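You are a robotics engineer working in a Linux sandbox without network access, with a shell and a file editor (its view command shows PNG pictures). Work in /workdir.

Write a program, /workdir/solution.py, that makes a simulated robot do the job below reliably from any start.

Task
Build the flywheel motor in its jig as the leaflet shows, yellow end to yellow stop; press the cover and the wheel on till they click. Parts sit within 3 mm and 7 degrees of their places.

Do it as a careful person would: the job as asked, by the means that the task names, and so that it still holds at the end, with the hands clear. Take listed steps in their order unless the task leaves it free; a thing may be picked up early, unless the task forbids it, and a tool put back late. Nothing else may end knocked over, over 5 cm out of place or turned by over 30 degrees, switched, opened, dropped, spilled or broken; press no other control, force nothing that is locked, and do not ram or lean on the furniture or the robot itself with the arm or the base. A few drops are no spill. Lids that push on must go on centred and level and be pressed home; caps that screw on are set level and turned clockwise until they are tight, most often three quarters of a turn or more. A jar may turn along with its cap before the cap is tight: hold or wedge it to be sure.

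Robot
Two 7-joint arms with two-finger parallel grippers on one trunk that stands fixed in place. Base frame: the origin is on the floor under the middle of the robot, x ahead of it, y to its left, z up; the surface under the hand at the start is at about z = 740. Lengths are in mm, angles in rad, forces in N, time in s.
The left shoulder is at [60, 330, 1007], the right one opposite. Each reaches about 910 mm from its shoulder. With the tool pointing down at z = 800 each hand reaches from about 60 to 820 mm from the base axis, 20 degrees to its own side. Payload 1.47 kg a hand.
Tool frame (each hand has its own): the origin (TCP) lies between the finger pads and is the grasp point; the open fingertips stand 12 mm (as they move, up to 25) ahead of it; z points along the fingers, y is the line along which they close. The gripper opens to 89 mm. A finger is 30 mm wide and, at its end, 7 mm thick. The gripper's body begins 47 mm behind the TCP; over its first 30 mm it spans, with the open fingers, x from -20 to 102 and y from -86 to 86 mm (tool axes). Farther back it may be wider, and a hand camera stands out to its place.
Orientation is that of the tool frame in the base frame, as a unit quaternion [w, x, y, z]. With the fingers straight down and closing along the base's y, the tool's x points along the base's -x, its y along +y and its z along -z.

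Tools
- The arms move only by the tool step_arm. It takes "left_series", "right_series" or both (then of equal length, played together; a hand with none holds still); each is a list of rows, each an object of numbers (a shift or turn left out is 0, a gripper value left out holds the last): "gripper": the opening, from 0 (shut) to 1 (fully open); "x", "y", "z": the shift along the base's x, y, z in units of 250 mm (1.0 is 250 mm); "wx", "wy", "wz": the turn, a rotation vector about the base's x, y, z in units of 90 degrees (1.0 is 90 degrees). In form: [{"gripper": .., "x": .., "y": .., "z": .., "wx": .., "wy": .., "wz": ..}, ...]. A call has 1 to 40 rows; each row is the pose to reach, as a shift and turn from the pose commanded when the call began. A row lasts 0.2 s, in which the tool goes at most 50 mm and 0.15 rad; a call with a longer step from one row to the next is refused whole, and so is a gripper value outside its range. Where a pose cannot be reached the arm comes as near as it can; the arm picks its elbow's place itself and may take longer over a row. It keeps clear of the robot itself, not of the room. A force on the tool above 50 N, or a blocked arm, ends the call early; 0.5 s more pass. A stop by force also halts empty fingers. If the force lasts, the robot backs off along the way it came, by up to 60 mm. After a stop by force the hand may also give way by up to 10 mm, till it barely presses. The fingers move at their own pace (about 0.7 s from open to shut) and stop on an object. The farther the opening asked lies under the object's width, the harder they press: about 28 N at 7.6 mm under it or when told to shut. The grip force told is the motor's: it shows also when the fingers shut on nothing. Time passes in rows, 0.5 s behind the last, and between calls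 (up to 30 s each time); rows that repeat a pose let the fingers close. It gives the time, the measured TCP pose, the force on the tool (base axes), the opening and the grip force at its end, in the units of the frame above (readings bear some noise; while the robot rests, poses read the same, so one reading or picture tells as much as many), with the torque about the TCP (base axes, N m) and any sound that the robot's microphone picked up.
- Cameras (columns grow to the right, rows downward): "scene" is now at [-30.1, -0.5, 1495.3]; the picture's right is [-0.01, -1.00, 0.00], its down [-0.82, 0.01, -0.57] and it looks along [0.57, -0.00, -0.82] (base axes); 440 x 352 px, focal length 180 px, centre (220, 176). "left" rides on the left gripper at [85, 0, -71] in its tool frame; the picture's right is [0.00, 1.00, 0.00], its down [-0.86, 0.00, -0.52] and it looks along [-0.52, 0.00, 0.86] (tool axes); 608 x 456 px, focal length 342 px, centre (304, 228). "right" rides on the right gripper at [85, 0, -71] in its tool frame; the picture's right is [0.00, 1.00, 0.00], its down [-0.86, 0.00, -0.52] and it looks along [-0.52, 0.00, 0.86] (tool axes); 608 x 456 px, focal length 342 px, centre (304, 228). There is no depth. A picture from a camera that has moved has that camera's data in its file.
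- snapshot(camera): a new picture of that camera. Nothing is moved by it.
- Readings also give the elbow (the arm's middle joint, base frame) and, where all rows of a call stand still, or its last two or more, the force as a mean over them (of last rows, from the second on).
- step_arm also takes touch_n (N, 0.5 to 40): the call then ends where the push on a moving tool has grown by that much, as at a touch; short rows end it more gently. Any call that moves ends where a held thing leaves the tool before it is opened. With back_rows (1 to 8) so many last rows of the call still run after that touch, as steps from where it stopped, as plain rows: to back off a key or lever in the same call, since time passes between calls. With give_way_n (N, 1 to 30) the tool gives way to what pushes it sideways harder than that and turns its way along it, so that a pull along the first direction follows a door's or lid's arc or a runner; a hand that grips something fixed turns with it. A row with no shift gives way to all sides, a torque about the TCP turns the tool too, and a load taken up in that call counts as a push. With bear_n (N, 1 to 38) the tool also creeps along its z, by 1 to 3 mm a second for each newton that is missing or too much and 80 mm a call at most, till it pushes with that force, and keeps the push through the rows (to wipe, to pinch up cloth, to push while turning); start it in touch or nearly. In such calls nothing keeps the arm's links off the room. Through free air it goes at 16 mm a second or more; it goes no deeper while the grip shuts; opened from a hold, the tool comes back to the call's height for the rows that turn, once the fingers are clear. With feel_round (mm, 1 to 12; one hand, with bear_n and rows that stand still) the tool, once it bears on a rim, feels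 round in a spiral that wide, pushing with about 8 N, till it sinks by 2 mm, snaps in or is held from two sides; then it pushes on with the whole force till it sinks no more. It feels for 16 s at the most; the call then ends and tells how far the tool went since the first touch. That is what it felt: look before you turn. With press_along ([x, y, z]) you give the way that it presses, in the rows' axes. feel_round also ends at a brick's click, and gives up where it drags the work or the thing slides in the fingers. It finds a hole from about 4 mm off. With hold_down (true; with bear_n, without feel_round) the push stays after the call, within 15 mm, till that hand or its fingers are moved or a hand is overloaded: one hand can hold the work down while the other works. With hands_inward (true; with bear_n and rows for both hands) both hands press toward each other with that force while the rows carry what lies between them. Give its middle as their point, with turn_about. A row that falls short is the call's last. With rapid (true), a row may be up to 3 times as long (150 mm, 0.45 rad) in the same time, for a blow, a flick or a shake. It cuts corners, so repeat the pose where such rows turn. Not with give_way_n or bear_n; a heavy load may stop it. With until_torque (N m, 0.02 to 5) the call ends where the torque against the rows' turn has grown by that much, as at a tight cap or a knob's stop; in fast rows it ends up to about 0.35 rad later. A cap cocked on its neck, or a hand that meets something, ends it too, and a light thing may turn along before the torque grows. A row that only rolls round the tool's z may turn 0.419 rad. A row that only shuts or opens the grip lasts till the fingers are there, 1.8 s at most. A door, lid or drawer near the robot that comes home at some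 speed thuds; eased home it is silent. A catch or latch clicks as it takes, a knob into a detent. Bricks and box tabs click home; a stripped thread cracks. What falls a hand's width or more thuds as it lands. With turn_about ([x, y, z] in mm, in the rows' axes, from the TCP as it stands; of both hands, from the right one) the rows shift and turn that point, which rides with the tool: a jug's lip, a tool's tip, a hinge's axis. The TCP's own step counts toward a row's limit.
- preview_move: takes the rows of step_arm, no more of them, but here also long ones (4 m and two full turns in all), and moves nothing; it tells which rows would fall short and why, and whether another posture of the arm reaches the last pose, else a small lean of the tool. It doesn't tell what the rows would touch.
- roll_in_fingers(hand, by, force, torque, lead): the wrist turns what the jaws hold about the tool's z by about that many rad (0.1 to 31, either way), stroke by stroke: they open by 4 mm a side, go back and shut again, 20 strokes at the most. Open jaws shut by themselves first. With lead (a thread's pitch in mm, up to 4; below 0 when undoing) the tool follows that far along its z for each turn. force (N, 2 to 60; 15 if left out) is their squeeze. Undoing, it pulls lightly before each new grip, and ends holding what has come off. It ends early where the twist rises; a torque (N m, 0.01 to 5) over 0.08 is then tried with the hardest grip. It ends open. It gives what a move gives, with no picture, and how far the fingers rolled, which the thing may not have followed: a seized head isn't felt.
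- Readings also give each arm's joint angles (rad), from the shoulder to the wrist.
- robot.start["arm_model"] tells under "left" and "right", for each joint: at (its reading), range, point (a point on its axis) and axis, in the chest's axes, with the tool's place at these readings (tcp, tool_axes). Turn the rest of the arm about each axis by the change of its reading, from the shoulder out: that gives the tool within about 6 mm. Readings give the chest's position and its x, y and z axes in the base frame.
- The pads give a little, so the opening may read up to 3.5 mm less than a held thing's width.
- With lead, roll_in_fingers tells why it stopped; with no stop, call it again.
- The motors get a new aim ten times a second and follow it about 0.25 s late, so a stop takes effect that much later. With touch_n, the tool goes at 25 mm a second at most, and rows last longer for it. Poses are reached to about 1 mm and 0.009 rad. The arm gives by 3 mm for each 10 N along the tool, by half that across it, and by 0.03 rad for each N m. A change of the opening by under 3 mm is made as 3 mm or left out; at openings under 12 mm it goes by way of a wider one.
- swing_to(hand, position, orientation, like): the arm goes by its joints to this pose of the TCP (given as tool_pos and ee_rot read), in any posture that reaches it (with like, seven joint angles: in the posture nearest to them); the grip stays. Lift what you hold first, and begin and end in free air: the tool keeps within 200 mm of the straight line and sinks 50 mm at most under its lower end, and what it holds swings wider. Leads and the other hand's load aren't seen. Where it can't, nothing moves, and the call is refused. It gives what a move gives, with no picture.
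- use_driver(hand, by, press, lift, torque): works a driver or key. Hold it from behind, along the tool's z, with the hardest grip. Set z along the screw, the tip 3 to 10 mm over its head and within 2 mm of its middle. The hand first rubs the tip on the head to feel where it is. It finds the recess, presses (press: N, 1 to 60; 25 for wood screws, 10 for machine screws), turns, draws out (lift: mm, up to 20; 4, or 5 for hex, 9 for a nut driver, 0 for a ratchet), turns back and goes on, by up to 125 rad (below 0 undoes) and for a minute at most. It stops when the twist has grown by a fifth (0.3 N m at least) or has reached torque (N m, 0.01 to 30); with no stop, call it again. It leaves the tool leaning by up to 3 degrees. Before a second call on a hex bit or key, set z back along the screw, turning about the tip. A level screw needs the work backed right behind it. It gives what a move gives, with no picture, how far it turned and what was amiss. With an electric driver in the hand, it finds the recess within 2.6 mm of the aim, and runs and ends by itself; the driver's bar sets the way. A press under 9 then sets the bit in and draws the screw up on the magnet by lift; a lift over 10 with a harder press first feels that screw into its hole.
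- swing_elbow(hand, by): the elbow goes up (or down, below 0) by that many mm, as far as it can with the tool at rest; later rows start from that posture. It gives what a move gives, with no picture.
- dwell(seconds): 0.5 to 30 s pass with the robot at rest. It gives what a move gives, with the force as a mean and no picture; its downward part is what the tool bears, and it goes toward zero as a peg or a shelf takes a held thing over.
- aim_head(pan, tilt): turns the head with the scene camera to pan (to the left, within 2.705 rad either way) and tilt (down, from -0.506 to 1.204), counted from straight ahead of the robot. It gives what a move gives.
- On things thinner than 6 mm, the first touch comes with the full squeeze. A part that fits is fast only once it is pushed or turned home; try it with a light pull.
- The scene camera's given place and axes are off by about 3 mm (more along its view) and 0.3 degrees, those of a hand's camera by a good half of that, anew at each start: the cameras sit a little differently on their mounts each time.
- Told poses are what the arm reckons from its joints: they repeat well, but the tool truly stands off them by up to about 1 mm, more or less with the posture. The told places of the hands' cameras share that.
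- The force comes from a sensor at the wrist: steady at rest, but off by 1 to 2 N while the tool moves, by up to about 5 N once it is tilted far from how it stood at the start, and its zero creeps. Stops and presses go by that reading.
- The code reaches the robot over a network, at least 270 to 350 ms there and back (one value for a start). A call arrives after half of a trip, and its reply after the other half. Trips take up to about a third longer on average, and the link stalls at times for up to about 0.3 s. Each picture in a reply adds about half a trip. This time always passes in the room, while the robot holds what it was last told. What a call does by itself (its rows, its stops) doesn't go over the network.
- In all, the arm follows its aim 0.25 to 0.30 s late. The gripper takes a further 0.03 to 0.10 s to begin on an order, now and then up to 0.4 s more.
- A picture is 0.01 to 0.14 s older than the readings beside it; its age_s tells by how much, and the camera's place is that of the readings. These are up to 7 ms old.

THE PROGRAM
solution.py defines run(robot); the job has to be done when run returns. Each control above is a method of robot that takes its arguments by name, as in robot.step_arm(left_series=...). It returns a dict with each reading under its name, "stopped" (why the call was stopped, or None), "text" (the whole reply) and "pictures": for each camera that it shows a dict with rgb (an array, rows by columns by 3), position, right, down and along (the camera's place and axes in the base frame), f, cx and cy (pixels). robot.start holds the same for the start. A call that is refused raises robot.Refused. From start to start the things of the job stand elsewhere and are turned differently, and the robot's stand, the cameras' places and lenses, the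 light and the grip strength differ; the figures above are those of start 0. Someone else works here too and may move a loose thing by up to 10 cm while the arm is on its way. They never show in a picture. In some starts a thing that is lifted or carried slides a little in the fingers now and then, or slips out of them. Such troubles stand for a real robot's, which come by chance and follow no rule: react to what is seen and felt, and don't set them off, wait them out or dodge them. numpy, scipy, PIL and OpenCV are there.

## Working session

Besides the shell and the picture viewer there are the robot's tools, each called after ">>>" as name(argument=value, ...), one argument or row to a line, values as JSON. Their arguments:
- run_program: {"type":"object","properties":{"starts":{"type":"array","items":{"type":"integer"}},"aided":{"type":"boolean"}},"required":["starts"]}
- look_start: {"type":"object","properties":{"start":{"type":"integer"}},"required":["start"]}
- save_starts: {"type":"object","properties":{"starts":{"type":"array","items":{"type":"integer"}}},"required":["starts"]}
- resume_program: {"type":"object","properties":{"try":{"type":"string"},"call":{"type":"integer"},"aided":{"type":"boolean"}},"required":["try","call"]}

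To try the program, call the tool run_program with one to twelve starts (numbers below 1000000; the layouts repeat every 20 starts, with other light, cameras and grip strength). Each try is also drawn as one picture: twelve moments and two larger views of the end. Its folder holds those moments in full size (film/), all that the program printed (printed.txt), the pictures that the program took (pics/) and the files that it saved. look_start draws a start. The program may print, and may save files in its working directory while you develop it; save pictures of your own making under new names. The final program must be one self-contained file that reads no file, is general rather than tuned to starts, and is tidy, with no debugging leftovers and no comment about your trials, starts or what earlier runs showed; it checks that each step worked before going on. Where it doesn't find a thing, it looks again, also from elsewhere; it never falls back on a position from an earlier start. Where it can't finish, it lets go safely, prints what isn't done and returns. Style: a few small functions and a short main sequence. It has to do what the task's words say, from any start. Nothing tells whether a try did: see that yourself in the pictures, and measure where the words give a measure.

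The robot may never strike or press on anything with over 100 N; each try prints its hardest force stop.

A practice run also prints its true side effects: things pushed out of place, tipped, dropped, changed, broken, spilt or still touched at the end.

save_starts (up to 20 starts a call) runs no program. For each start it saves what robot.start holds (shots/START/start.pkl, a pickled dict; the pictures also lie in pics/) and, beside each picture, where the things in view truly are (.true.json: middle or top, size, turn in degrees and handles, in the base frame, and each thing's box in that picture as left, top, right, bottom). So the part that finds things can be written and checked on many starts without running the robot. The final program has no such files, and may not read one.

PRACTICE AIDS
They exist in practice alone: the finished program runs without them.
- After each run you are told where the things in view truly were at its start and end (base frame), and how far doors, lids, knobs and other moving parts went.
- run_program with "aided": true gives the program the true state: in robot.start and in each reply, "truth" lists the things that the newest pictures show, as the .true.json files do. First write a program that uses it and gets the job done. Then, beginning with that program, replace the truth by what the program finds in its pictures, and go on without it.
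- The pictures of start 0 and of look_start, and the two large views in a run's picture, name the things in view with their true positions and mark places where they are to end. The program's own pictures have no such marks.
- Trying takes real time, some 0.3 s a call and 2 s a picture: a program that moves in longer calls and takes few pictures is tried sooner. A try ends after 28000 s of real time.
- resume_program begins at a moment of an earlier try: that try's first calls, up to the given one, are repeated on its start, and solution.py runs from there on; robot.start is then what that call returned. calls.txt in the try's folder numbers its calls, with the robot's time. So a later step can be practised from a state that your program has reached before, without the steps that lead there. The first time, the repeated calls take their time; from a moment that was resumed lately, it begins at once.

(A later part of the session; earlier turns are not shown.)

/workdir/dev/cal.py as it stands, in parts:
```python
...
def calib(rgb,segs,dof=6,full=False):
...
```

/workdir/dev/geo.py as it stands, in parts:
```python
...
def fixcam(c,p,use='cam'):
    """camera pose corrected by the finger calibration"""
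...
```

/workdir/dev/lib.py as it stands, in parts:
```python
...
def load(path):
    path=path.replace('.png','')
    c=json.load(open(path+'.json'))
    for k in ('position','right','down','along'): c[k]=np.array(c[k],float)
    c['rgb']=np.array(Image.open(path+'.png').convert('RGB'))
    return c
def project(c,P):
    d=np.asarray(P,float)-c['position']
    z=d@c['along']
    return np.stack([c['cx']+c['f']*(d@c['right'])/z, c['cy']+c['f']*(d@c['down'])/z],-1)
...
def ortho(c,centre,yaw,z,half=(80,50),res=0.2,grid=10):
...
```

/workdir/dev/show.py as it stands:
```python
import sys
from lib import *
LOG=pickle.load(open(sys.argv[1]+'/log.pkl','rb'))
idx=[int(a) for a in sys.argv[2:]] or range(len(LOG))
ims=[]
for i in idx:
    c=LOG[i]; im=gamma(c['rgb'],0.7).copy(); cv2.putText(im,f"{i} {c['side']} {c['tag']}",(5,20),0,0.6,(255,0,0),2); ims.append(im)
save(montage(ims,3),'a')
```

View /workdir/view/a.png

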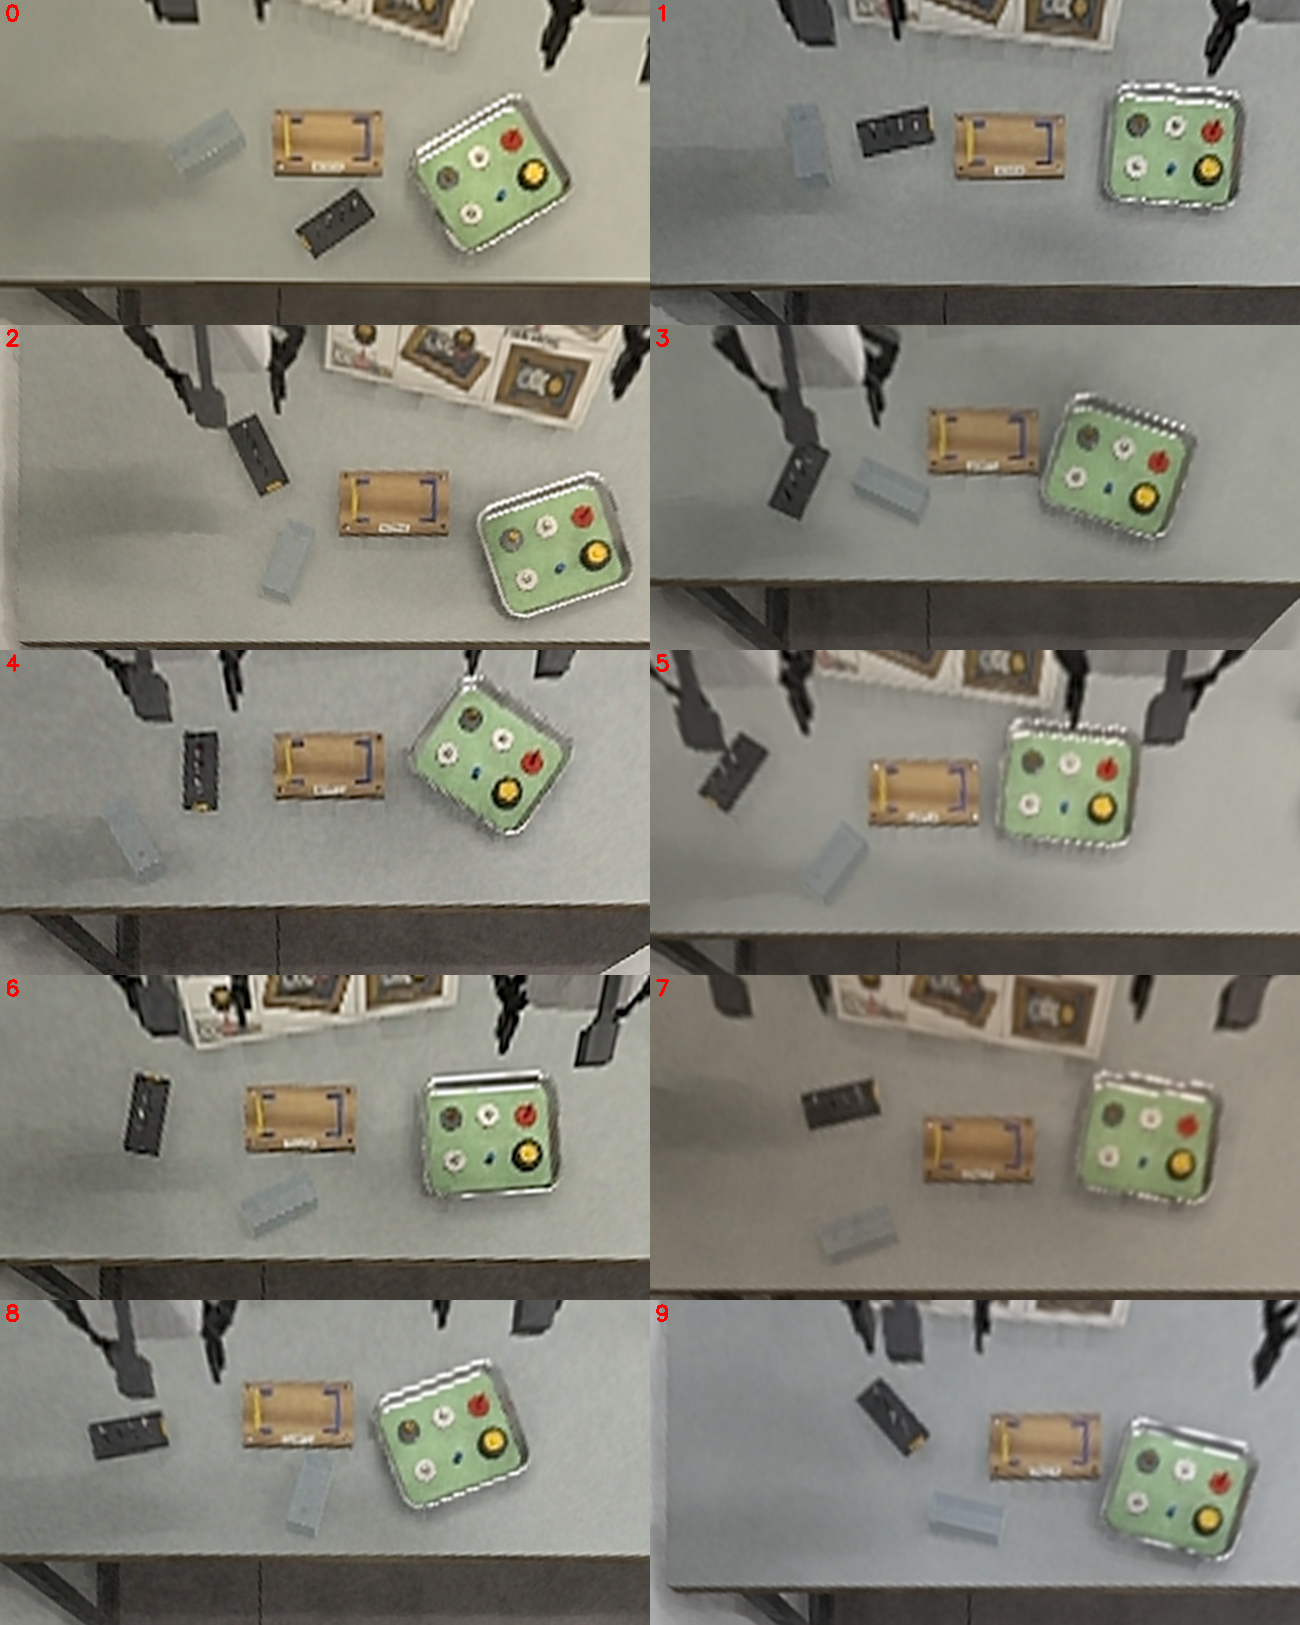

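View /workdir/view/b.png

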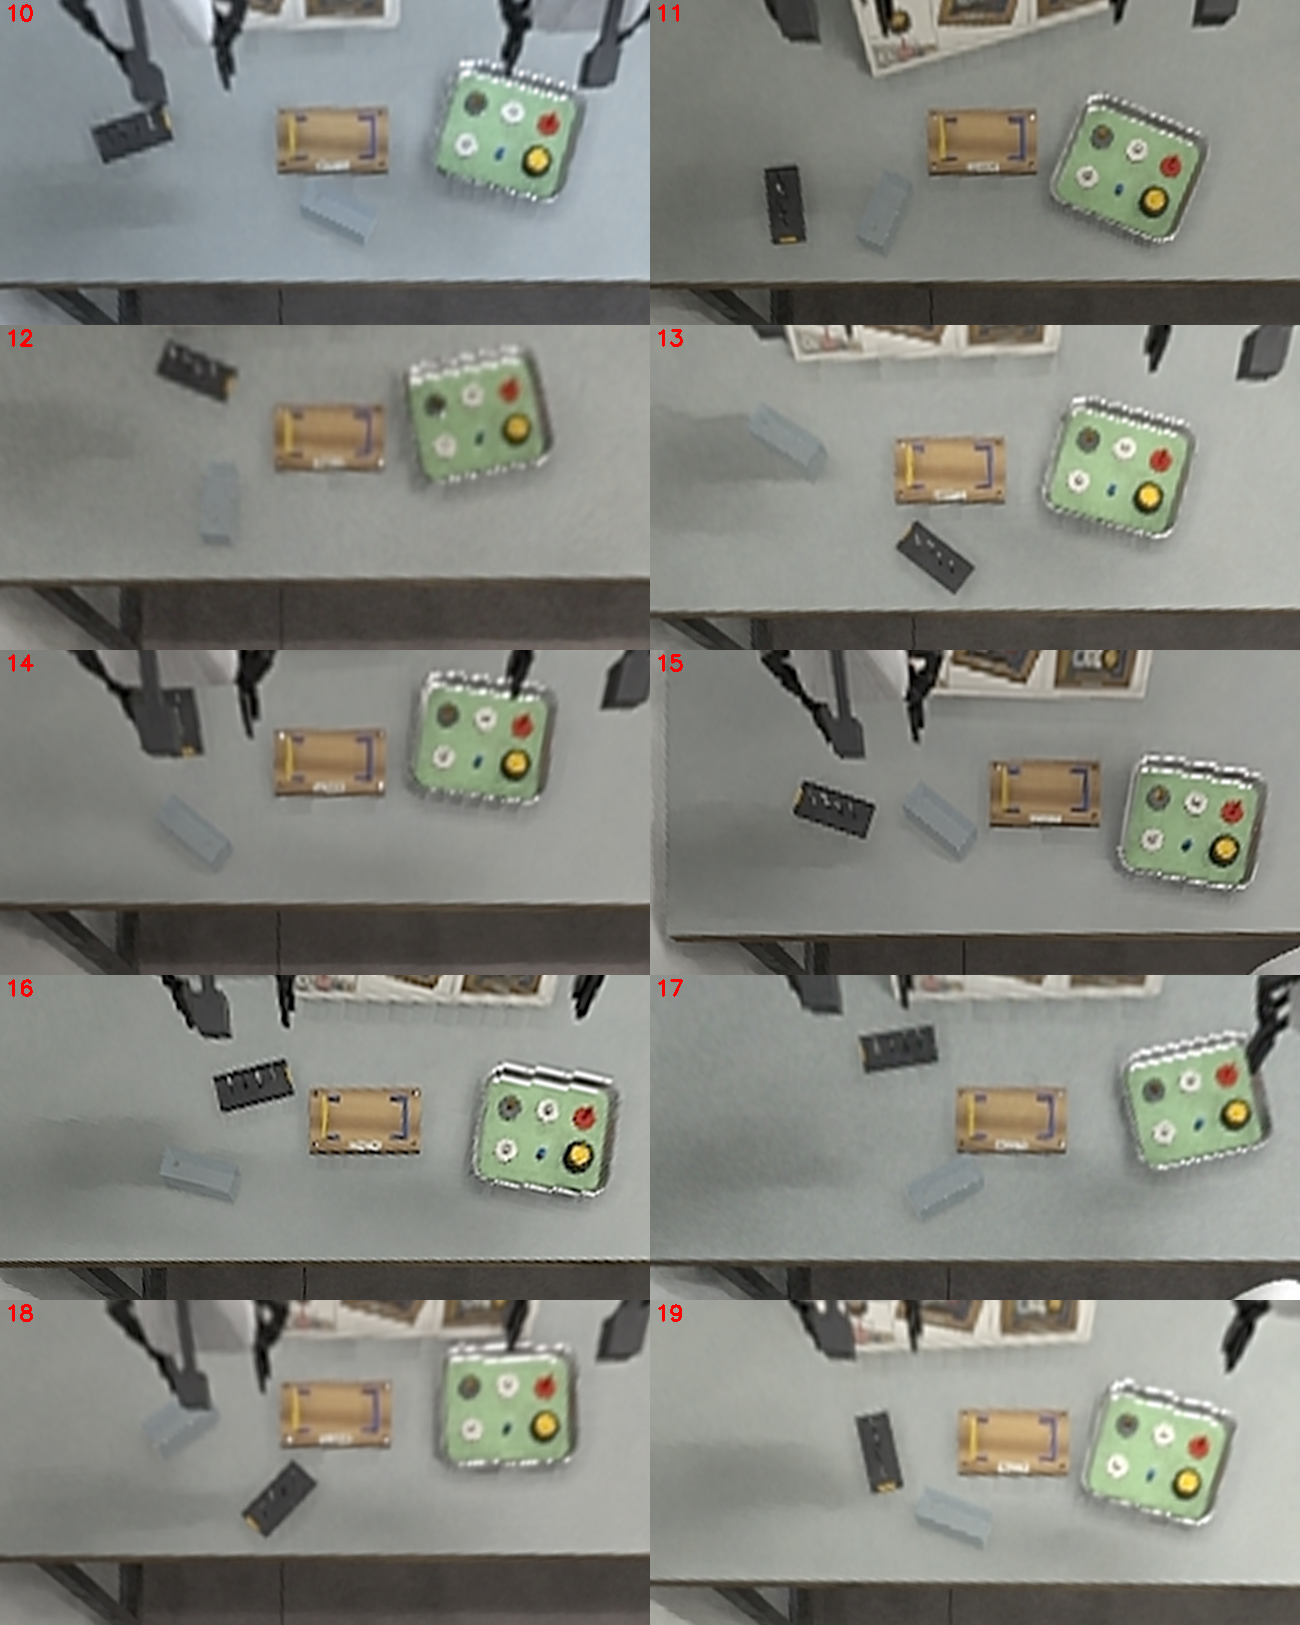

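```bash
cd /workdir/dev; python - <<'E'
import pickle
for r in ('004','007','008','009'):
    L=pickle.load(open(f'../runs/{r}_start2/log.pkl','rb'))
    print(r,[(i,c['side'][0],c['tag'],[round(float(v)) for v in c['tool']]) for i,c in enumerate(L)])
E
python show.py ../runs/007_start2; cp ../view/a.png ../view/b.png; python show.py ../runs/009_start2 2 3 5 6 8 9 10 11 12 14 15 19
```

```text
004 [(0, 'r', 'open', [428, -338, 1035]), (1, 'l', 'open', [449, 110, 995]), (2, 'l', 'op89', [449, 230, 775]), (3, 'l', 'op70', [449, 231, 775]), (4, 'l', 'op55', [450, 230, 775]), (5, 'l', 'op47', [449, 230, 775]), (6, 'l', 'op35', [450, 230, 775]), (7, 'l', 'op25', [450, 230, 775]), (8, 'l', 'op15', [450, 230, 775]), (9, 'l', 'op12', [450, 230, 775]), (10, 'l', 'op6', [450, 230, 775]), (11, 'l', 'op0', [450, 230, 775]), (12, 'l', 'case', [598, 138, 831]), (13, 'l', 'case', [586, 150, 832]), (14, 'l', 'case', [570, 148, 831]), (15, 'l', 'case', [582, 121, 833]), (16, 'l', 'case', [559, 136, 832]), (17, 'l', 'case', [560, 120, 831]), (18, 'l', 'cover', [380, 84, 846]), (19, 'l', 'cover', [392, 96, 846]), (20, 'l', 'cover', [408, 97, 846]), (21, 'l', 'cover', [397, 69, 849]), (22, 'l', 'cover', [421, 78, 846]), (23, 'r', 'jig', [517, -115, 855]), (24, 'r', 'jig', [480, -115, 852]), (25, 'r', 'jig', [513, -123, 854]), (26, 'r', 'jig', [505, -127, 854]), (27, 'r', 'tray', [440, -361, 854]), (28, 'r', 'tray', [440, -316, 850]), (29, 'r', 'tray', [408, -347, 848]), (30, 'r', 'tray', [419, -345, 850])]
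007 [(0, 'r', 'open', [428, -338, 1035]), (1, 'l', 'open', [449, 110, 995]), (2, 'l', 'around case', [578, 129, 763]), (3, 'l', 'case gripped', [579, 129, 763]), (4, 'l', 'case lifted', [579, 129, 813]), (5, 'l', 'case over jig', [500, -90, 784]), (6, 'l', 'case down', [501, -90, 777]), (7, 'l', 'case in jig', [500, -70, 850]), (8, 'r', 'case in jig', [500, -109, 860]), (9, 'r', 'case in jig', [500, -80, 830]), (10, 'r', 'around fly', [440, -280, 776]), (11, 'r', 'fly gripped', [440, -280, 776]), (12, 'r', 'fly lifted', [440, -280, 826]), (13, 'r', 'fly over pin', [500, -56, 825])]
008 [(0, 'r', 'over pin 0', [500, -56, 816]), (1, 'r', 'down 0', [500, -56, 785]), (2, 'r', 'released 0', [500, -56, 785]), (3, 'r', 'above 0', [500, -56, 832]), (4, 'r', 'g1 gripped', [461, -335, 775]), (5, 'r', 'over pin 1', [503, -79, 814]), (6, 'r', 'down 1', [504, -79, 792]), (7, 'r', 'released 1', [504, -79, 792]), (8, 'r', 'above 1', [503, -78, 838]), (9, 'r', 'g2 gripped', [376, -303, 774]), (10, 'r', 'over pin 2', [500, -101, 814]), (11, 'r', 'down 2', [499, -102, 797]), (12, 'r', 'released 2', [500, -100, 796]), (13, 'r', 'above 2', [499, -101, 846]), (14, 'r', 'drive gripped', [477, -393, 780]), (15, 'r', 'over pin 3', [500, -124, 820]), (16, 'r', 'down 3', [501, -124, 807]), (17, 'r', 'released 3', [501, -123, 807]), (18, 'r', 'above 3', [500, -123, 857]), (19, 'r', 'collar gripped', [393, -355, 773]), (20, 'r', 'over pin 0', [500, -56, 813]), (21, 'r', 'down 0', [500, -56, 798]), (22, 'r', 'released 0', [501, -56, 798]), (23, 'r', 'above 0', [500, -56, 845]), (24, 'r', 'all', [500, -90, 850])]
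009 [(0, 'r', 'open', [500, -90, 850]), (1, 'l', 'open', [450, 200, 900]), (2, 'l', 'cover', [400, 78, 860]), (3, 'l', 'around cover', [400, 78, 775]), (4, 'l', 'cover gripped', [400, 78, 775]), (5, 'l', 'cover lifted', [399, 77, 845]), (6, 'l', 'cover over', [500, -90, 846]), (7, 'l', 'cover lower', [500, -89, 815]), (8, 'l', 'cover touch', [500, -90, 790]), (9, 'l', 'cover pressed', [500, -92, 784]), (10, 'l', 'cover on', [500, -90, 825]), (11, 'r', 'cover on', [500, -111, 860]), (12, 'r', 'wheel', [412, -412, 850]), (13, 'r', 'around wheel', [413, -411, 769]), (14, 'r', 'wheel gripped', [413, -411, 769]), (15, 'r', 'wheel over', [500, -123, 824]), (16, 'r', 'wheel touch', [500, -124, 812]), (17, 'r', 'wheel pressed', [501, -123, 808]), (18, 'r', 'done', [500, -124, 855]), (19, 'r', 'done', [500, -149, 850])]
```

View /workdir/view/b.png

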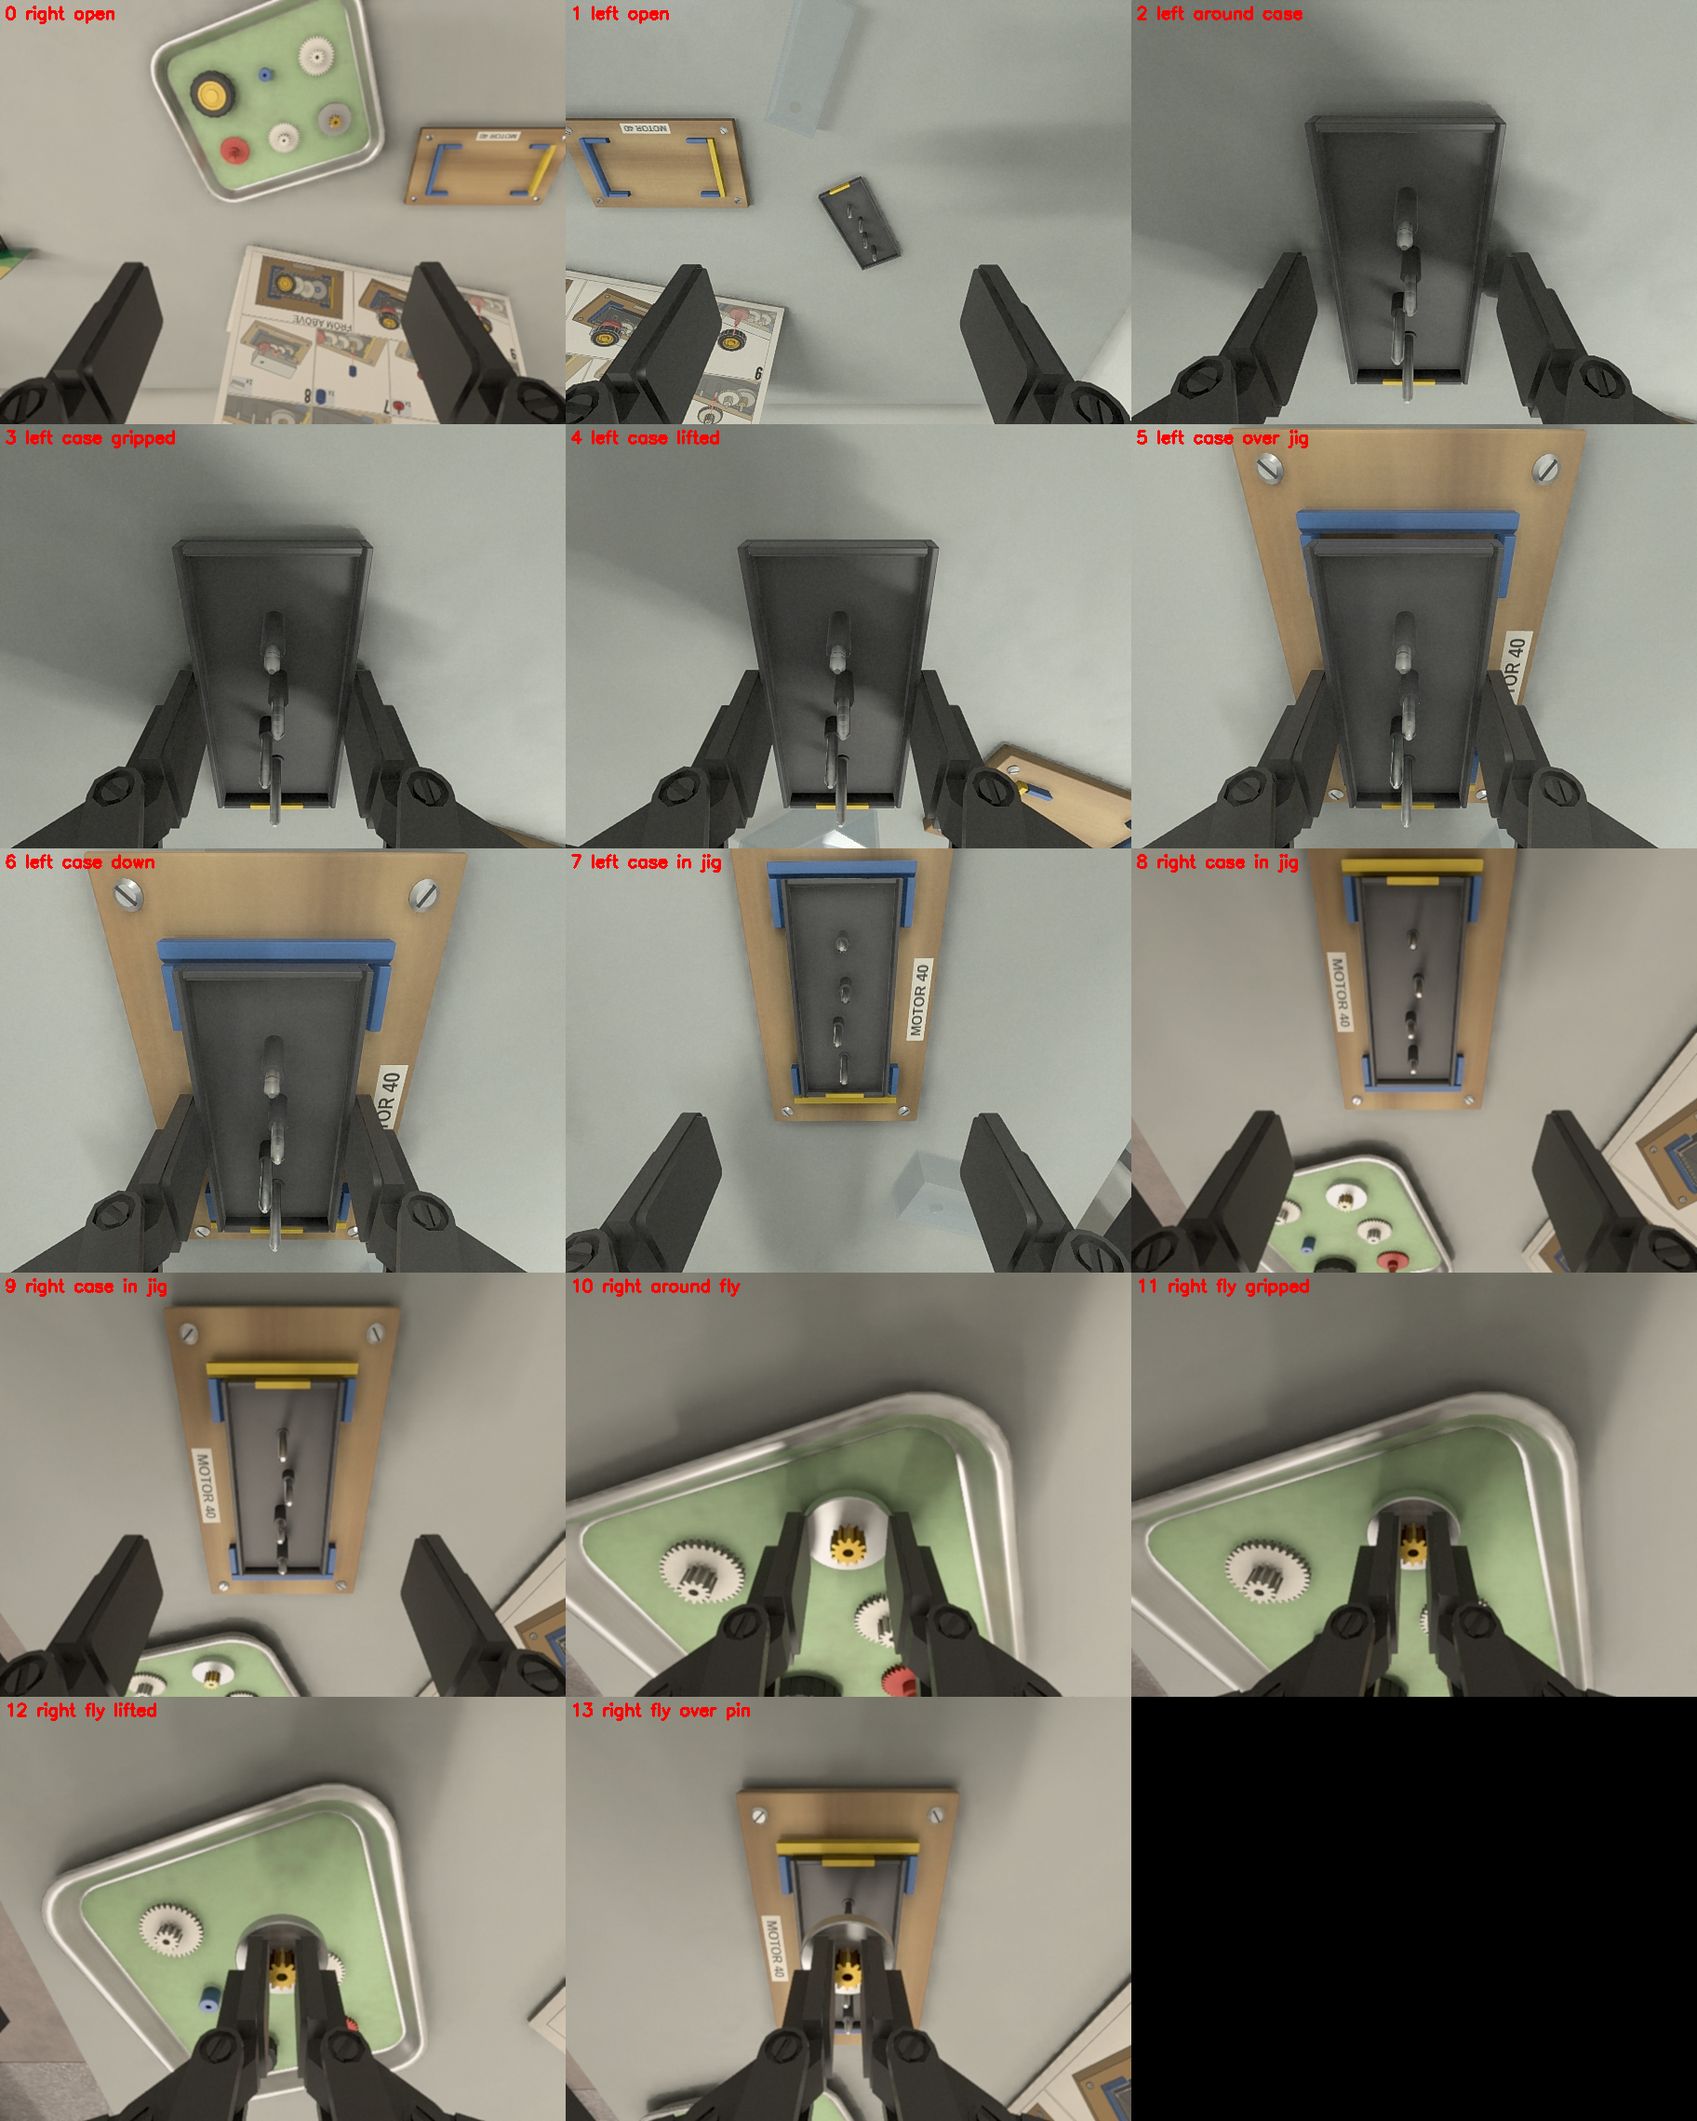

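View /workdir/view/a.png

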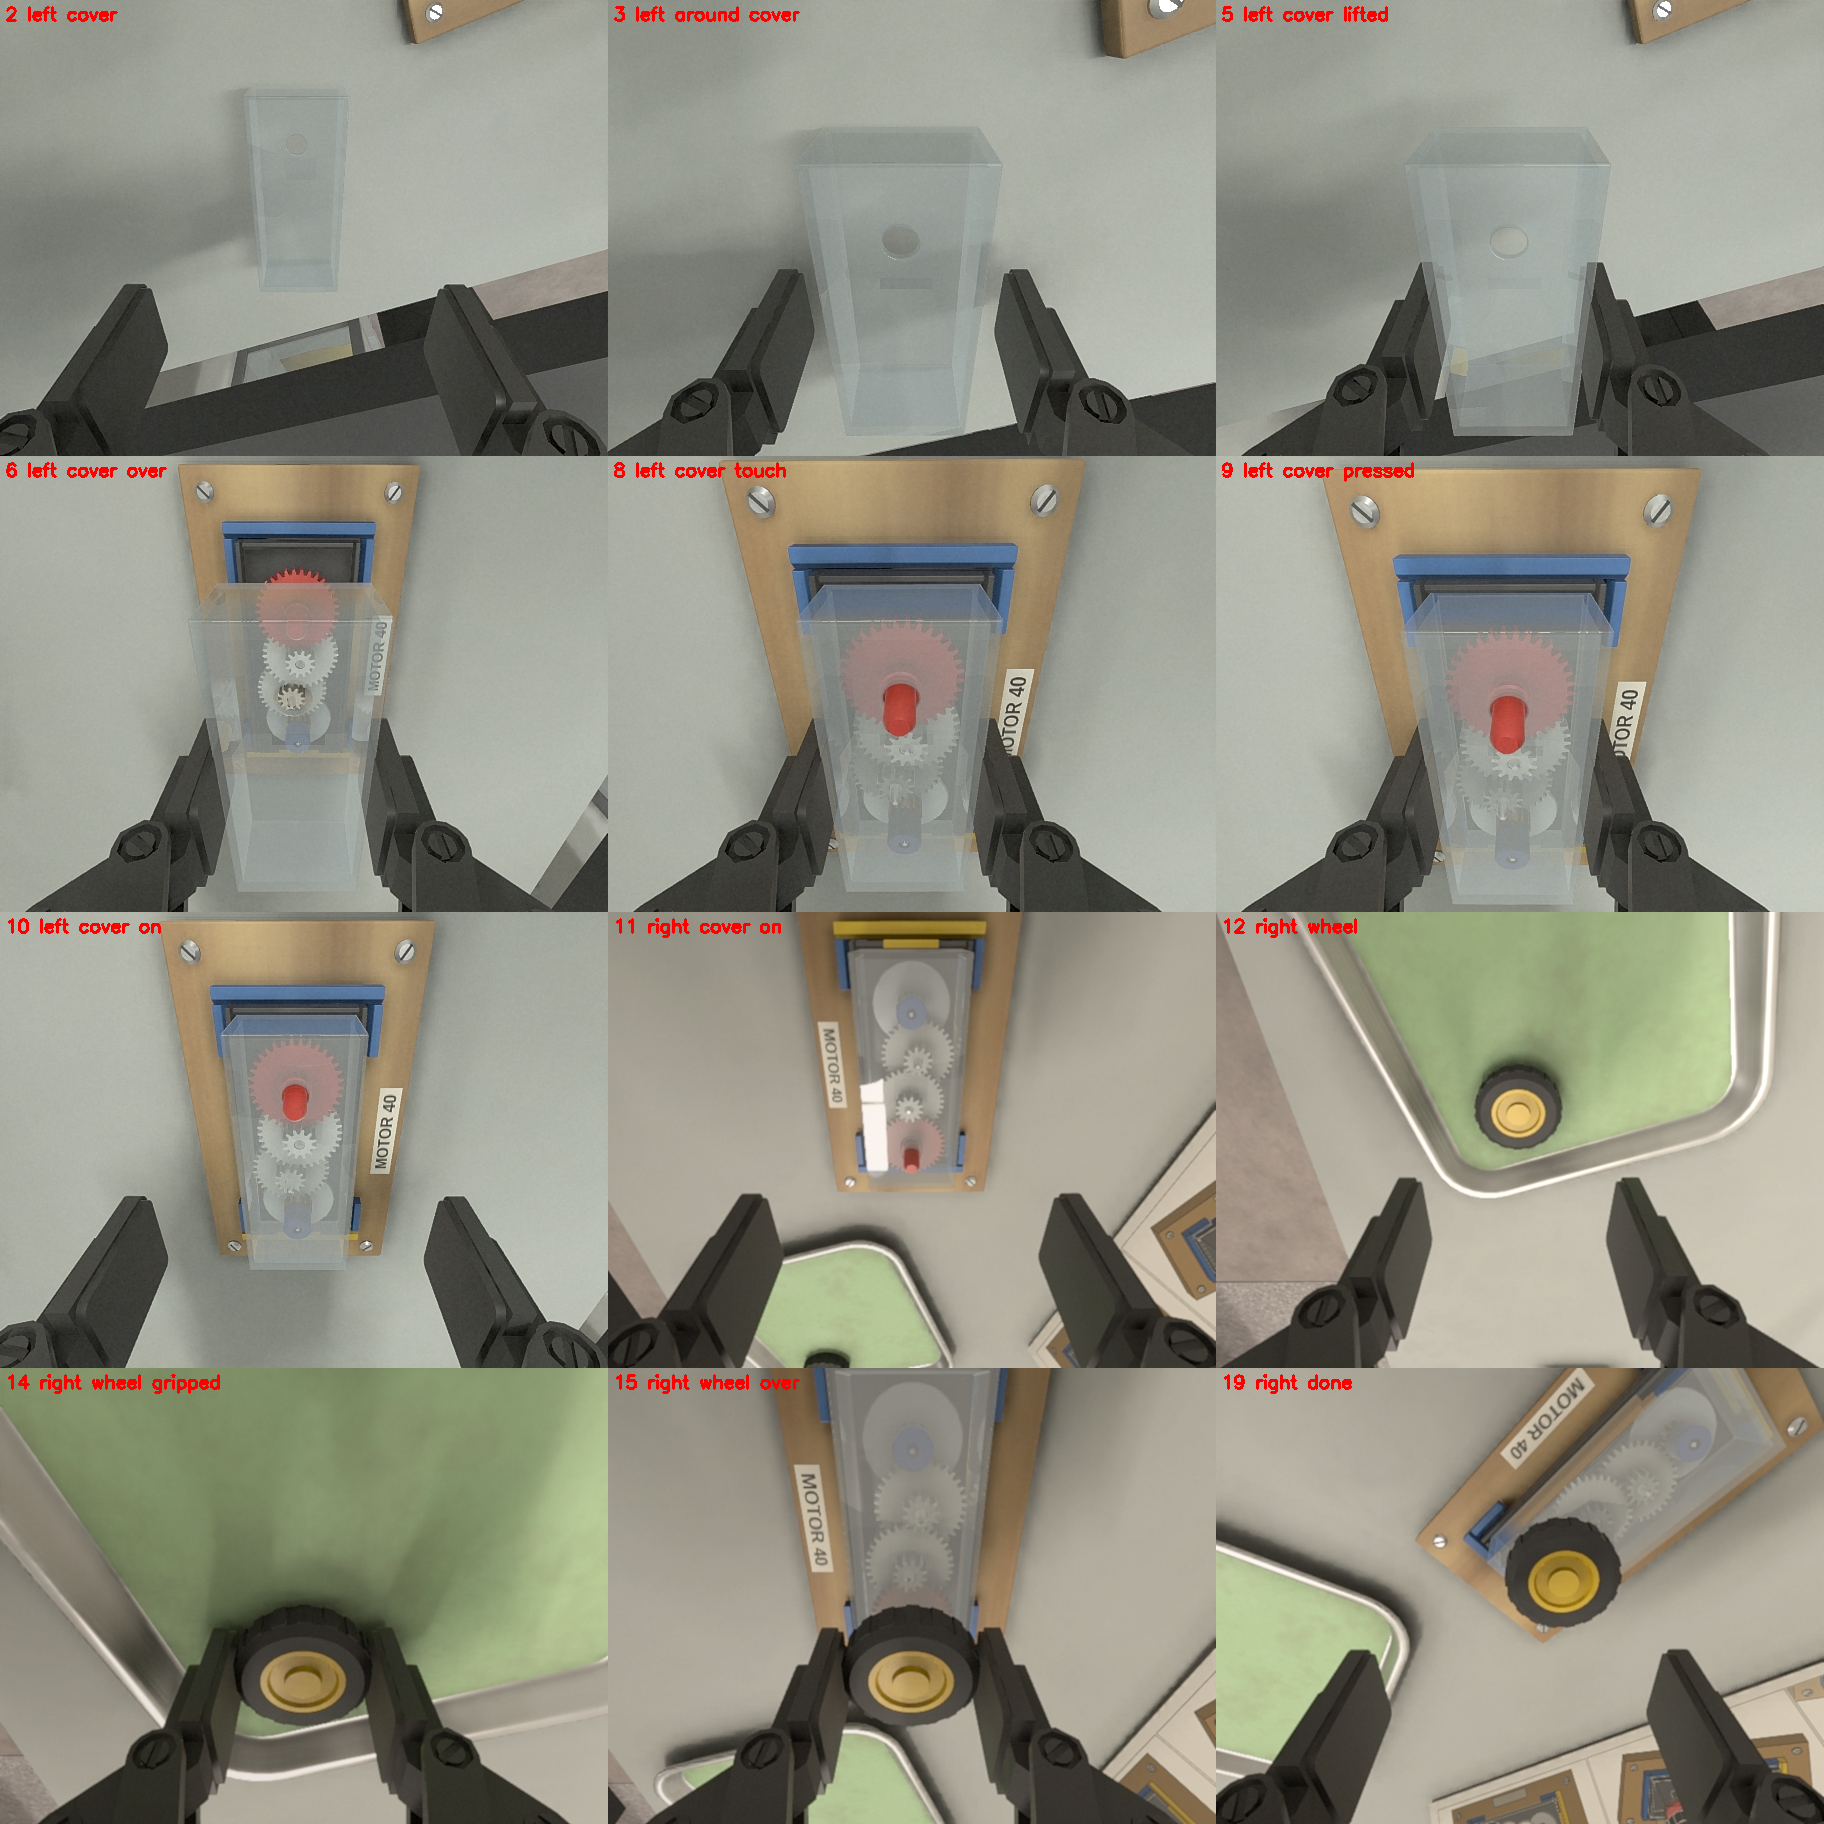

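```bash
cd /workdir/dev; ls ../runs/009_start2 ../runs/009_start2/pics | head -30; cat > t10.py <<'E'
from geo import *
np.set_printoptions(precision=2,suppress=True,linewidth=200)
def truth(i):
    T={}
    for cam_ in ('scene','left','right'):
        for t in json.load(open(f'/workdir/shots/{i}/pics/000_{cam_}.true.json'))['things']:
            T.setdefault(t['name'],{})[tuple(t['centre'])]=t
    return {k:list(v.values()) for k,v in T.items()}
if __name__=='__main__':
  print(pickle.load(open('/workdir/shots/0/start.pkl','rb'))['arm_model']['left'])
  for i in range(20):
    T=truth(i); L=T['leaflet'][0]; a=np.radians(L['yaw']); u=np.array([np.cos(a),np.sin(a)]); n=np.array([-u[1],u[0]])
    if n[0]<0:n=-n
    out=[]
    for k in ('motor case','motor cover','gear tray'):
        if k not in T: out.append('?'); continue
        t=T[k][0]; d=np.array(t['centre'][:2])-L['centre'][:2]
        out.append('%s xy %s yaw %4d front %4d side %4d'%(k[-5:],t['centre'][:2],t['yaw'],-(d@n)-96,abs(d@u)-210))
    print(i,L['size'],L['yaw'],*out,sep=' | ')
E
python t10.py
```

```text
../runs/009_start2:
calls.txt
film
film.png
log.pkl
pics
printed.txt
solution.py

../runs/009_start2/pics:
153_right.json
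153_right.png
154_right.json
154_right.png
155_left.json
155_left.png
158_left.json
158_left.png
163_left.json
163_left.png
165_left.json
165_left.png
167_left.json
167_left.png
170_left.json
170_left.png
173_left.json
173_left.png
175_left.json
175_left.png
{'at': [0.721, -0.13073, -0.20438, 1.9169, -0.02618, 1.35263, -2.61799], 'range': [[-3.05433, 3.05433], [-2.02458, 2.05949], [-3.05433, 3.05433], [-0.05236, 3.15905], [-3.05433, 3.05433], [-1.65806, 3.10669], [-3.05433, 3.05433]], 'point': [[60.0, 330.0, 0.0], [60.0, 330.0, 0.0], [31.3, 355.2, 290.5], [76.6, 329.6, 297.2], [381.7, 155.6, 298.7], [381.7, 155.6, 298.7], [447.5, 117.5, 201.7]], 'axis': [[0.0, 0.0, -1.0], [0.6602, 0.7511, 0.0], [0.0979, -0.086, -0.9915], [0.4953, 0.8683, -0.0264], [-0.8452, 0.4887, 0.2164], [0.5004, 0.8658, -0.0008], [0.0004, 0.0007, 1.0]], 'slides': [False, False, False, False, False, False, False], 'tcp': [447.4, 117.4, 51.9], 'tool_axes': [[-1.0, 0.0004, 0.0004], [0.0004, 1.0, -0.0007], [-0.0004, -0.0007, -1.0]]}Traceback (most recent call last):
  File "/workdir/dev/t10.py", line 12, in <module>
    T=truth(i); L=T['leaflet'][0]; a=np.radians(L['yaw']); u=np.array([np.cos(a),np.sin(a)]); n=np.array([-u[1],u[0]])
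                  ~^^^^^^^^^^^
KeyError: 'leaflet'
```

```bash
cd /workdir/dev; sed -i "s/T=truth(i); L=T\['leaflet'\]\[0\]/T={**truth(i+40),**truth(i+20),**truth(i)}\n    if 'leaflet' not in T: print(i,list(T)); continue\n    L=T['leaflet'][0]/" t10.py; python t10.py | tail -20
```

```text
0 | [420.0, 193.0, 265.0] | -108.0 |  case xy [421.0, -2.0] yaw  -55 front  323 side  -99 | cover xy [534.0, 201.0] yaw  123 front  278 side  -92 |  tray xy [495.0, -251.0] yaw  -59 front  175 side  114
1 | [420.0, 193.0, 265.0] | -96.0 |  case xy [573.0, 144.0] yaw  103 front  169 side  -88 | cover xy [540.0, 279.0] yaw    8 front  216 side   42 |  tray xy [546.0, -303.0] yaw  -94 front  149 side  115
2 | [420.0, 193.0, 265.0] | -104.0 |  case xy [579.0, 129.0] yaw   26 front  161 side   71 | cover xy [400.0, 77.0] yaw  -21 front  322 side  -22 |  tray xy [428.0, -346.0] yaw  -71 front  193 side    6
3 | [420.0, 193.0, 265.0] | -81.0 |  case xy [540.0, 305.0] yaw  156 front  232 side   68 | cover xy [513.0, 154.0] yaw   64 front  282 side  -76 |  tray xy [556.0, -206.0] yaw -109 front  296 side   18
4 ['motor case', 'flywheel', 'double gear', 'drive gear', 'collar', 'motor cover', 'road wheel', 'gear tray', 'blue cub']
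5 | [420.0, 193.0, 265.0] | -99.0 |  case xy [584.0, 415.0] yaw  -34 front  177 side   66 | cover xy [429.0, 248.0] yaw  143 front  304 side -122 |  tray xy [559.0, -120.0] yaw  -95 front  118 side   45
6 | [420.0, 193.0, 265.0] | -80.0 |  case xy [556.0, 304.0] yaw  171 front   91 side   94 | cover xy [407.0, 92.0] yaw  116 front  274 side  -88 |  tray xy [519.0, -241.0] yaw  -87 front  222 side   16
7 | [420.0, 193.0, 265.0] | -99.0 |  case xy [572.0, 229.0] yaw  103 front  136 side  -26 | cover xy [359.0, 198.0] yaw  109 front  342 side  -90 |  tray xy [514.0, -259.0] yaw  -98 front  117 side   97
8 ['motor case', 'flywheel', 'double gear', 'drive gear', 'collar', 'motor cover', 'road wheel', 'gear tray']
9 ['motor case', 'flywheel', 'double gear', 'drive gear', 'collar', 'motor cover', 'road wheel', 'gear tray']
10 | [420.0, 193.0, 265.0] | -89.0 |  case xy [563.0, 328.0] yaw  109 front  164 side    4 | cover xy [429.0, 1.0] yaw   64 front  303 side  -99 |  tray xy [559.0, -266.0] yaw -105 front  178 side  169
11 | [420.0, 193.0, 265.0] | -74.0 |  case xy [452.0, 329.0] yaw    6 front  158 side  194 | cover xy [430.0, 165.0] yaw  156 front  224 side   43 |  tray xy [502.0, -224.0] yaw -112 front  262 side  -69
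12 | [420.0, 193.0, 265.0] | -87.0 |  case xy [707.0, 221.0] yaw   67 front   80 side  -67 | cover xy [486.0, 181.0] yaw  173 front  303 side  -95 |  tray xy [630.0, -226.0] yaw  -79 front  181 side   89
13 | [420.0, 193.0, 265.0] | -89.0 |  case xy [411.0, 84.0] yaw -129 front  323 side -202 | cover xy [589.0, 315.0] yaw   57 front  141 side   10 |  tray xy [548.0, -210.0] yaw -106 front  191 side   94
14 ['motor case', 'flywheel', 'double gear', 'drive gear', 'collar', 'motor cover', 'road wheel', 'gear tray']
15 | [420.0, 193.0, 265.0] | -92.0 |  case xy [527.0, 246.0] yaw -109 front  190 side   65 | cover xy [499.0, 76.0] yaw   50 front  212 side -105 |  tray xy [497.0, -324.0] yaw -101 front  200 side   85
16 | [420.0, 193.0, 265.0] | -92.0 |  case xy [608.0, 138.0] yaw  104 front  145 side   48 | cover xy [457.0, 219.0] yaw   75 front  298 side  124 |  tray xy [529.0, -326.0] yaw  -97 front  207 side   -2
17 | [420.0, 193.0, 265.0] | -89.0 |  case xy [665.0, 140.0] yaw  -81 front   79 side   -3 | cover xy [437.0, 65.0] yaw  119 front  308 side  -74 |  tray xy [577.0, -333.0] yaw  -78 front  175 side   55
18 | [420.0, 193.0, 265.0] | -90.0 |  case xy [466.0, 101.0] yaw  -44 front  260 side  -18 | cover xy [582.0, 254.0] yaw  -54 front  143 side  134 |  tray xy [609.0, -264.0] yaw  -90 front  117 side  -36
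19 | [420.0, 193.0, 265.0] | -87.0 |  case xy [533.0, 174.0] yaw   13 front  164 side  -75 | cover xy [422.0, 53.0] yaw   70 front  281 side -190 |  tray xy [530.0, -271.0] yaw -106 front  190 side   99
```

```bash
cd /workdir/dev; cat > t11.py <<'E'
from t10 import *
def ring(c,xy,z,r0,r1):
    rr,a=np.meshgrid(np.linspace(r0,r1,3),np.arange(16)*np.pi/8)
    P=np.stack([xy[0]+rr*np.cos(a),xy[1]+rr*np.sin(a),0*rr+z],-1).reshape(-1,3)
    uv=project(c,P)
    if uv.min()<3 or uv[:,0].max()>c['rgb'].shape[1]-3 or uv[:,1].max()>(280 if c['rgb'].shape[0]>400 else 350): return None
    return np.median([map_coordinates(c['L'][...,k],[uv[:,1]-.5,uv[:,0]-.5],order=1) for k in range(3)],1)
S={}
for i in range(60):
  T=truth(i)
  for cn in ('left','right','scene'):
    c=load(f'/workdir/shots/{i}/pics/000_{cn}')
    if cn!='scene':
        c=fixcam(c,calib(c['rgb'],SEGS))
    l=np.log(cv2.GaussianBlur(c['rgb'].astype(np.float32),(0,0),0.7)+8)
    c['L']=np.dstack([l[...,0]-l[...,1],l[...,2]-l[...,1],l[...,1]])
    o=ortho(c,(520,0),-90,740,half=(400,150),res=4,grid=0).reshape(-1,3); o=o[o.max(1)>0]
    t=np.log(np.median(o,0)+8); tab=np.array([t[0]-t[1],t[2]-t[1],t[1]])
    S.setdefault((cn=='scene','table'),[]).append(tab)
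    for name,key,z,r0,r1 in [('flydisc','flywheel',749,11,15),('brass','flywheel',758,3,4.5),('white','double gear',748,9,13),('red','drive gear',748,8,13),('collar','collar',756,3,5),('hub','road wheel',759,3,10),('tyre','road wheel',759,16,20),('mat','collar',744,18,26),('case','motor case',744,14,20),('cover','motor cover',756,0,12)]:
        for t in T.get(key,[]):
            v=ring(c,t['centre'],z,r0,r1)
            if v is not None: S.setdefault((cn=='scene',name),[]).append(v-tab)
for k in sorted(S):
    v=np.array(S[k]); print(k,len(v),*[np.percentile(v[:,j],[0,5,50,95,100]) for j in range(3)])
E
python t11.py
```

```text
(False, 'brass') 77 [0.11 0.18 0.22 0.27 0.32] [-0.76 -0.76 -0.66 -0.43 -0.07] [-0.53 -0.32 -0.14  0.07  0.15]
(False, 'case') 59 [-0.02 -0.    0.01  0.02  0.02] [0.03 0.03 0.05 0.08 0.12] [-1.13 -1.11 -0.97 -0.63 -0.53]
(False, 'collar') 64 [-0.35 -0.34 -0.3  -0.21 -0.15] [-0.19  0.16  0.48  0.62  0.7 ] [-0.55 -0.46 -0.32  0.01  0.15]
(False, 'cover') 72 [-0.06 -0.05 -0.04 -0.03 -0.02] [0.03 0.04 0.05 0.08 0.09] [-0.13 -0.1  -0.05  0.03  0.09]
(False, 'flydisc') 75 [-0.02  0.    0.02  0.06  0.1 ] [-0.01  0.01  0.03  0.12  0.17] [-0.26 -0.17 -0.04  0.14  0.21]
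(False, 'hub') 58 [0.11 0.18 0.22 0.29 0.31] [-1.32 -1.24 -1.05 -0.76 -0.58] [0.07 0.08 0.22 0.33 0.36]
(False, 'mat') 61 [-0.2  -0.19 -0.17 -0.13 -0.11] [-0.26 -0.25 -0.23 -0.17 -0.11] [0.07 0.11 0.23 0.29 0.31]
(False, 'red') 52 [0.62 0.79 0.99 1.06 1.12] [-0.18 -0.05 -0.01  0.1   0.14] [-0.98 -0.92 -0.79 -0.49 -0.41]
(False, 'table') 120 [-0.12 -0.07 -0.01  0.04  0.06] [-0.22 -0.19 -0.08 -0.01  0.05] [4.64 4.75 4.95 5.1  5.18]
(False, 'tyre') 55 [-0.01  0.01  0.03  0.08  0.09] [-0.21 -0.17  0.01  0.14  0.21] [-1.   -0.95 -0.82 -0.67  0.09]
(False, 'white') 135 [-0.02  0.01  0.03  0.08  0.11] [-0.02 -0.01  0.01  0.1   0.15] [0.11 0.22 0.38 0.45 0.48]
(True, 'brass') 60 [-0.11 -0.07  0.    0.12  0.15] [-0.37 -0.35 -0.28 -0.19 -0.15] [-0.75 -0.64 -0.37 -0.13  0.06]
(True, 'case') 60 [-0.01  0.    0.01  0.03  0.04] [0.03 0.03 0.05 0.06 0.07] [-1.17 -1.11 -0.99 -0.88 -0.85]
(True, 'collar') 59 [-0.27 -0.27 -0.2  -0.16 -0.15] [-0.2  -0.17 -0.1   0.02  0.07] [-0.51 -0.26  0.01  0.25  0.29]
(True, 'cover') 60 [-0.06 -0.05 -0.04 -0.03 -0.02] [0.04 0.05 0.06 0.08 0.08] [-0.15 -0.12 -0.05  0.01  0.02]
(True, 'flydisc') 60 [-0.13 -0.11 -0.06 -0.03 -0.01] [-0.27 -0.23 -0.19 -0.14 -0.13] [-0.51 -0.46 -0.3  -0.13 -0.06]
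(True, 'hub') 60 [0.11 0.15 0.19 0.21 0.23] [-1.01 -0.96 -0.82 -0.72 -0.6 ] [-0.13  0.01  0.24  0.3   0.36]
(True, 'mat') 59 [-0.19 -0.18 -0.17 -0.16 -0.15] [-0.27 -0.26 -0.25 -0.23 -0.22] [0.02 0.13 0.25 0.3  0.31]
(True, 'red') 60 [0.   0.36 0.62 0.84 0.96] [-0.31 -0.29 -0.25 -0.21  0.02] [-0.97 -0.84 -0.6  -0.38 -0.11]
(True, 'table') 60 [-0.09 -0.06 -0.01  0.04  0.07] [-0.17 -0.13 -0.07 -0.02  0.03] [4.69 4.74 4.91 5.01 5.14]
(True, 'tyre') 60 [-0.06 -0.03  0.05  0.09  0.12] [-0.69 -0.68 -0.59 -0.44 -0.31] [-0.69 -0.53 -0.19  0.09  0.14]
(True, 'white') 120 [-0.06 -0.03 -0.01  0.01  0.02] [-0.13 -0.09 -0.05 -0.03  0.01] [0.05 0.21 0.35 0.42 0.43]
```

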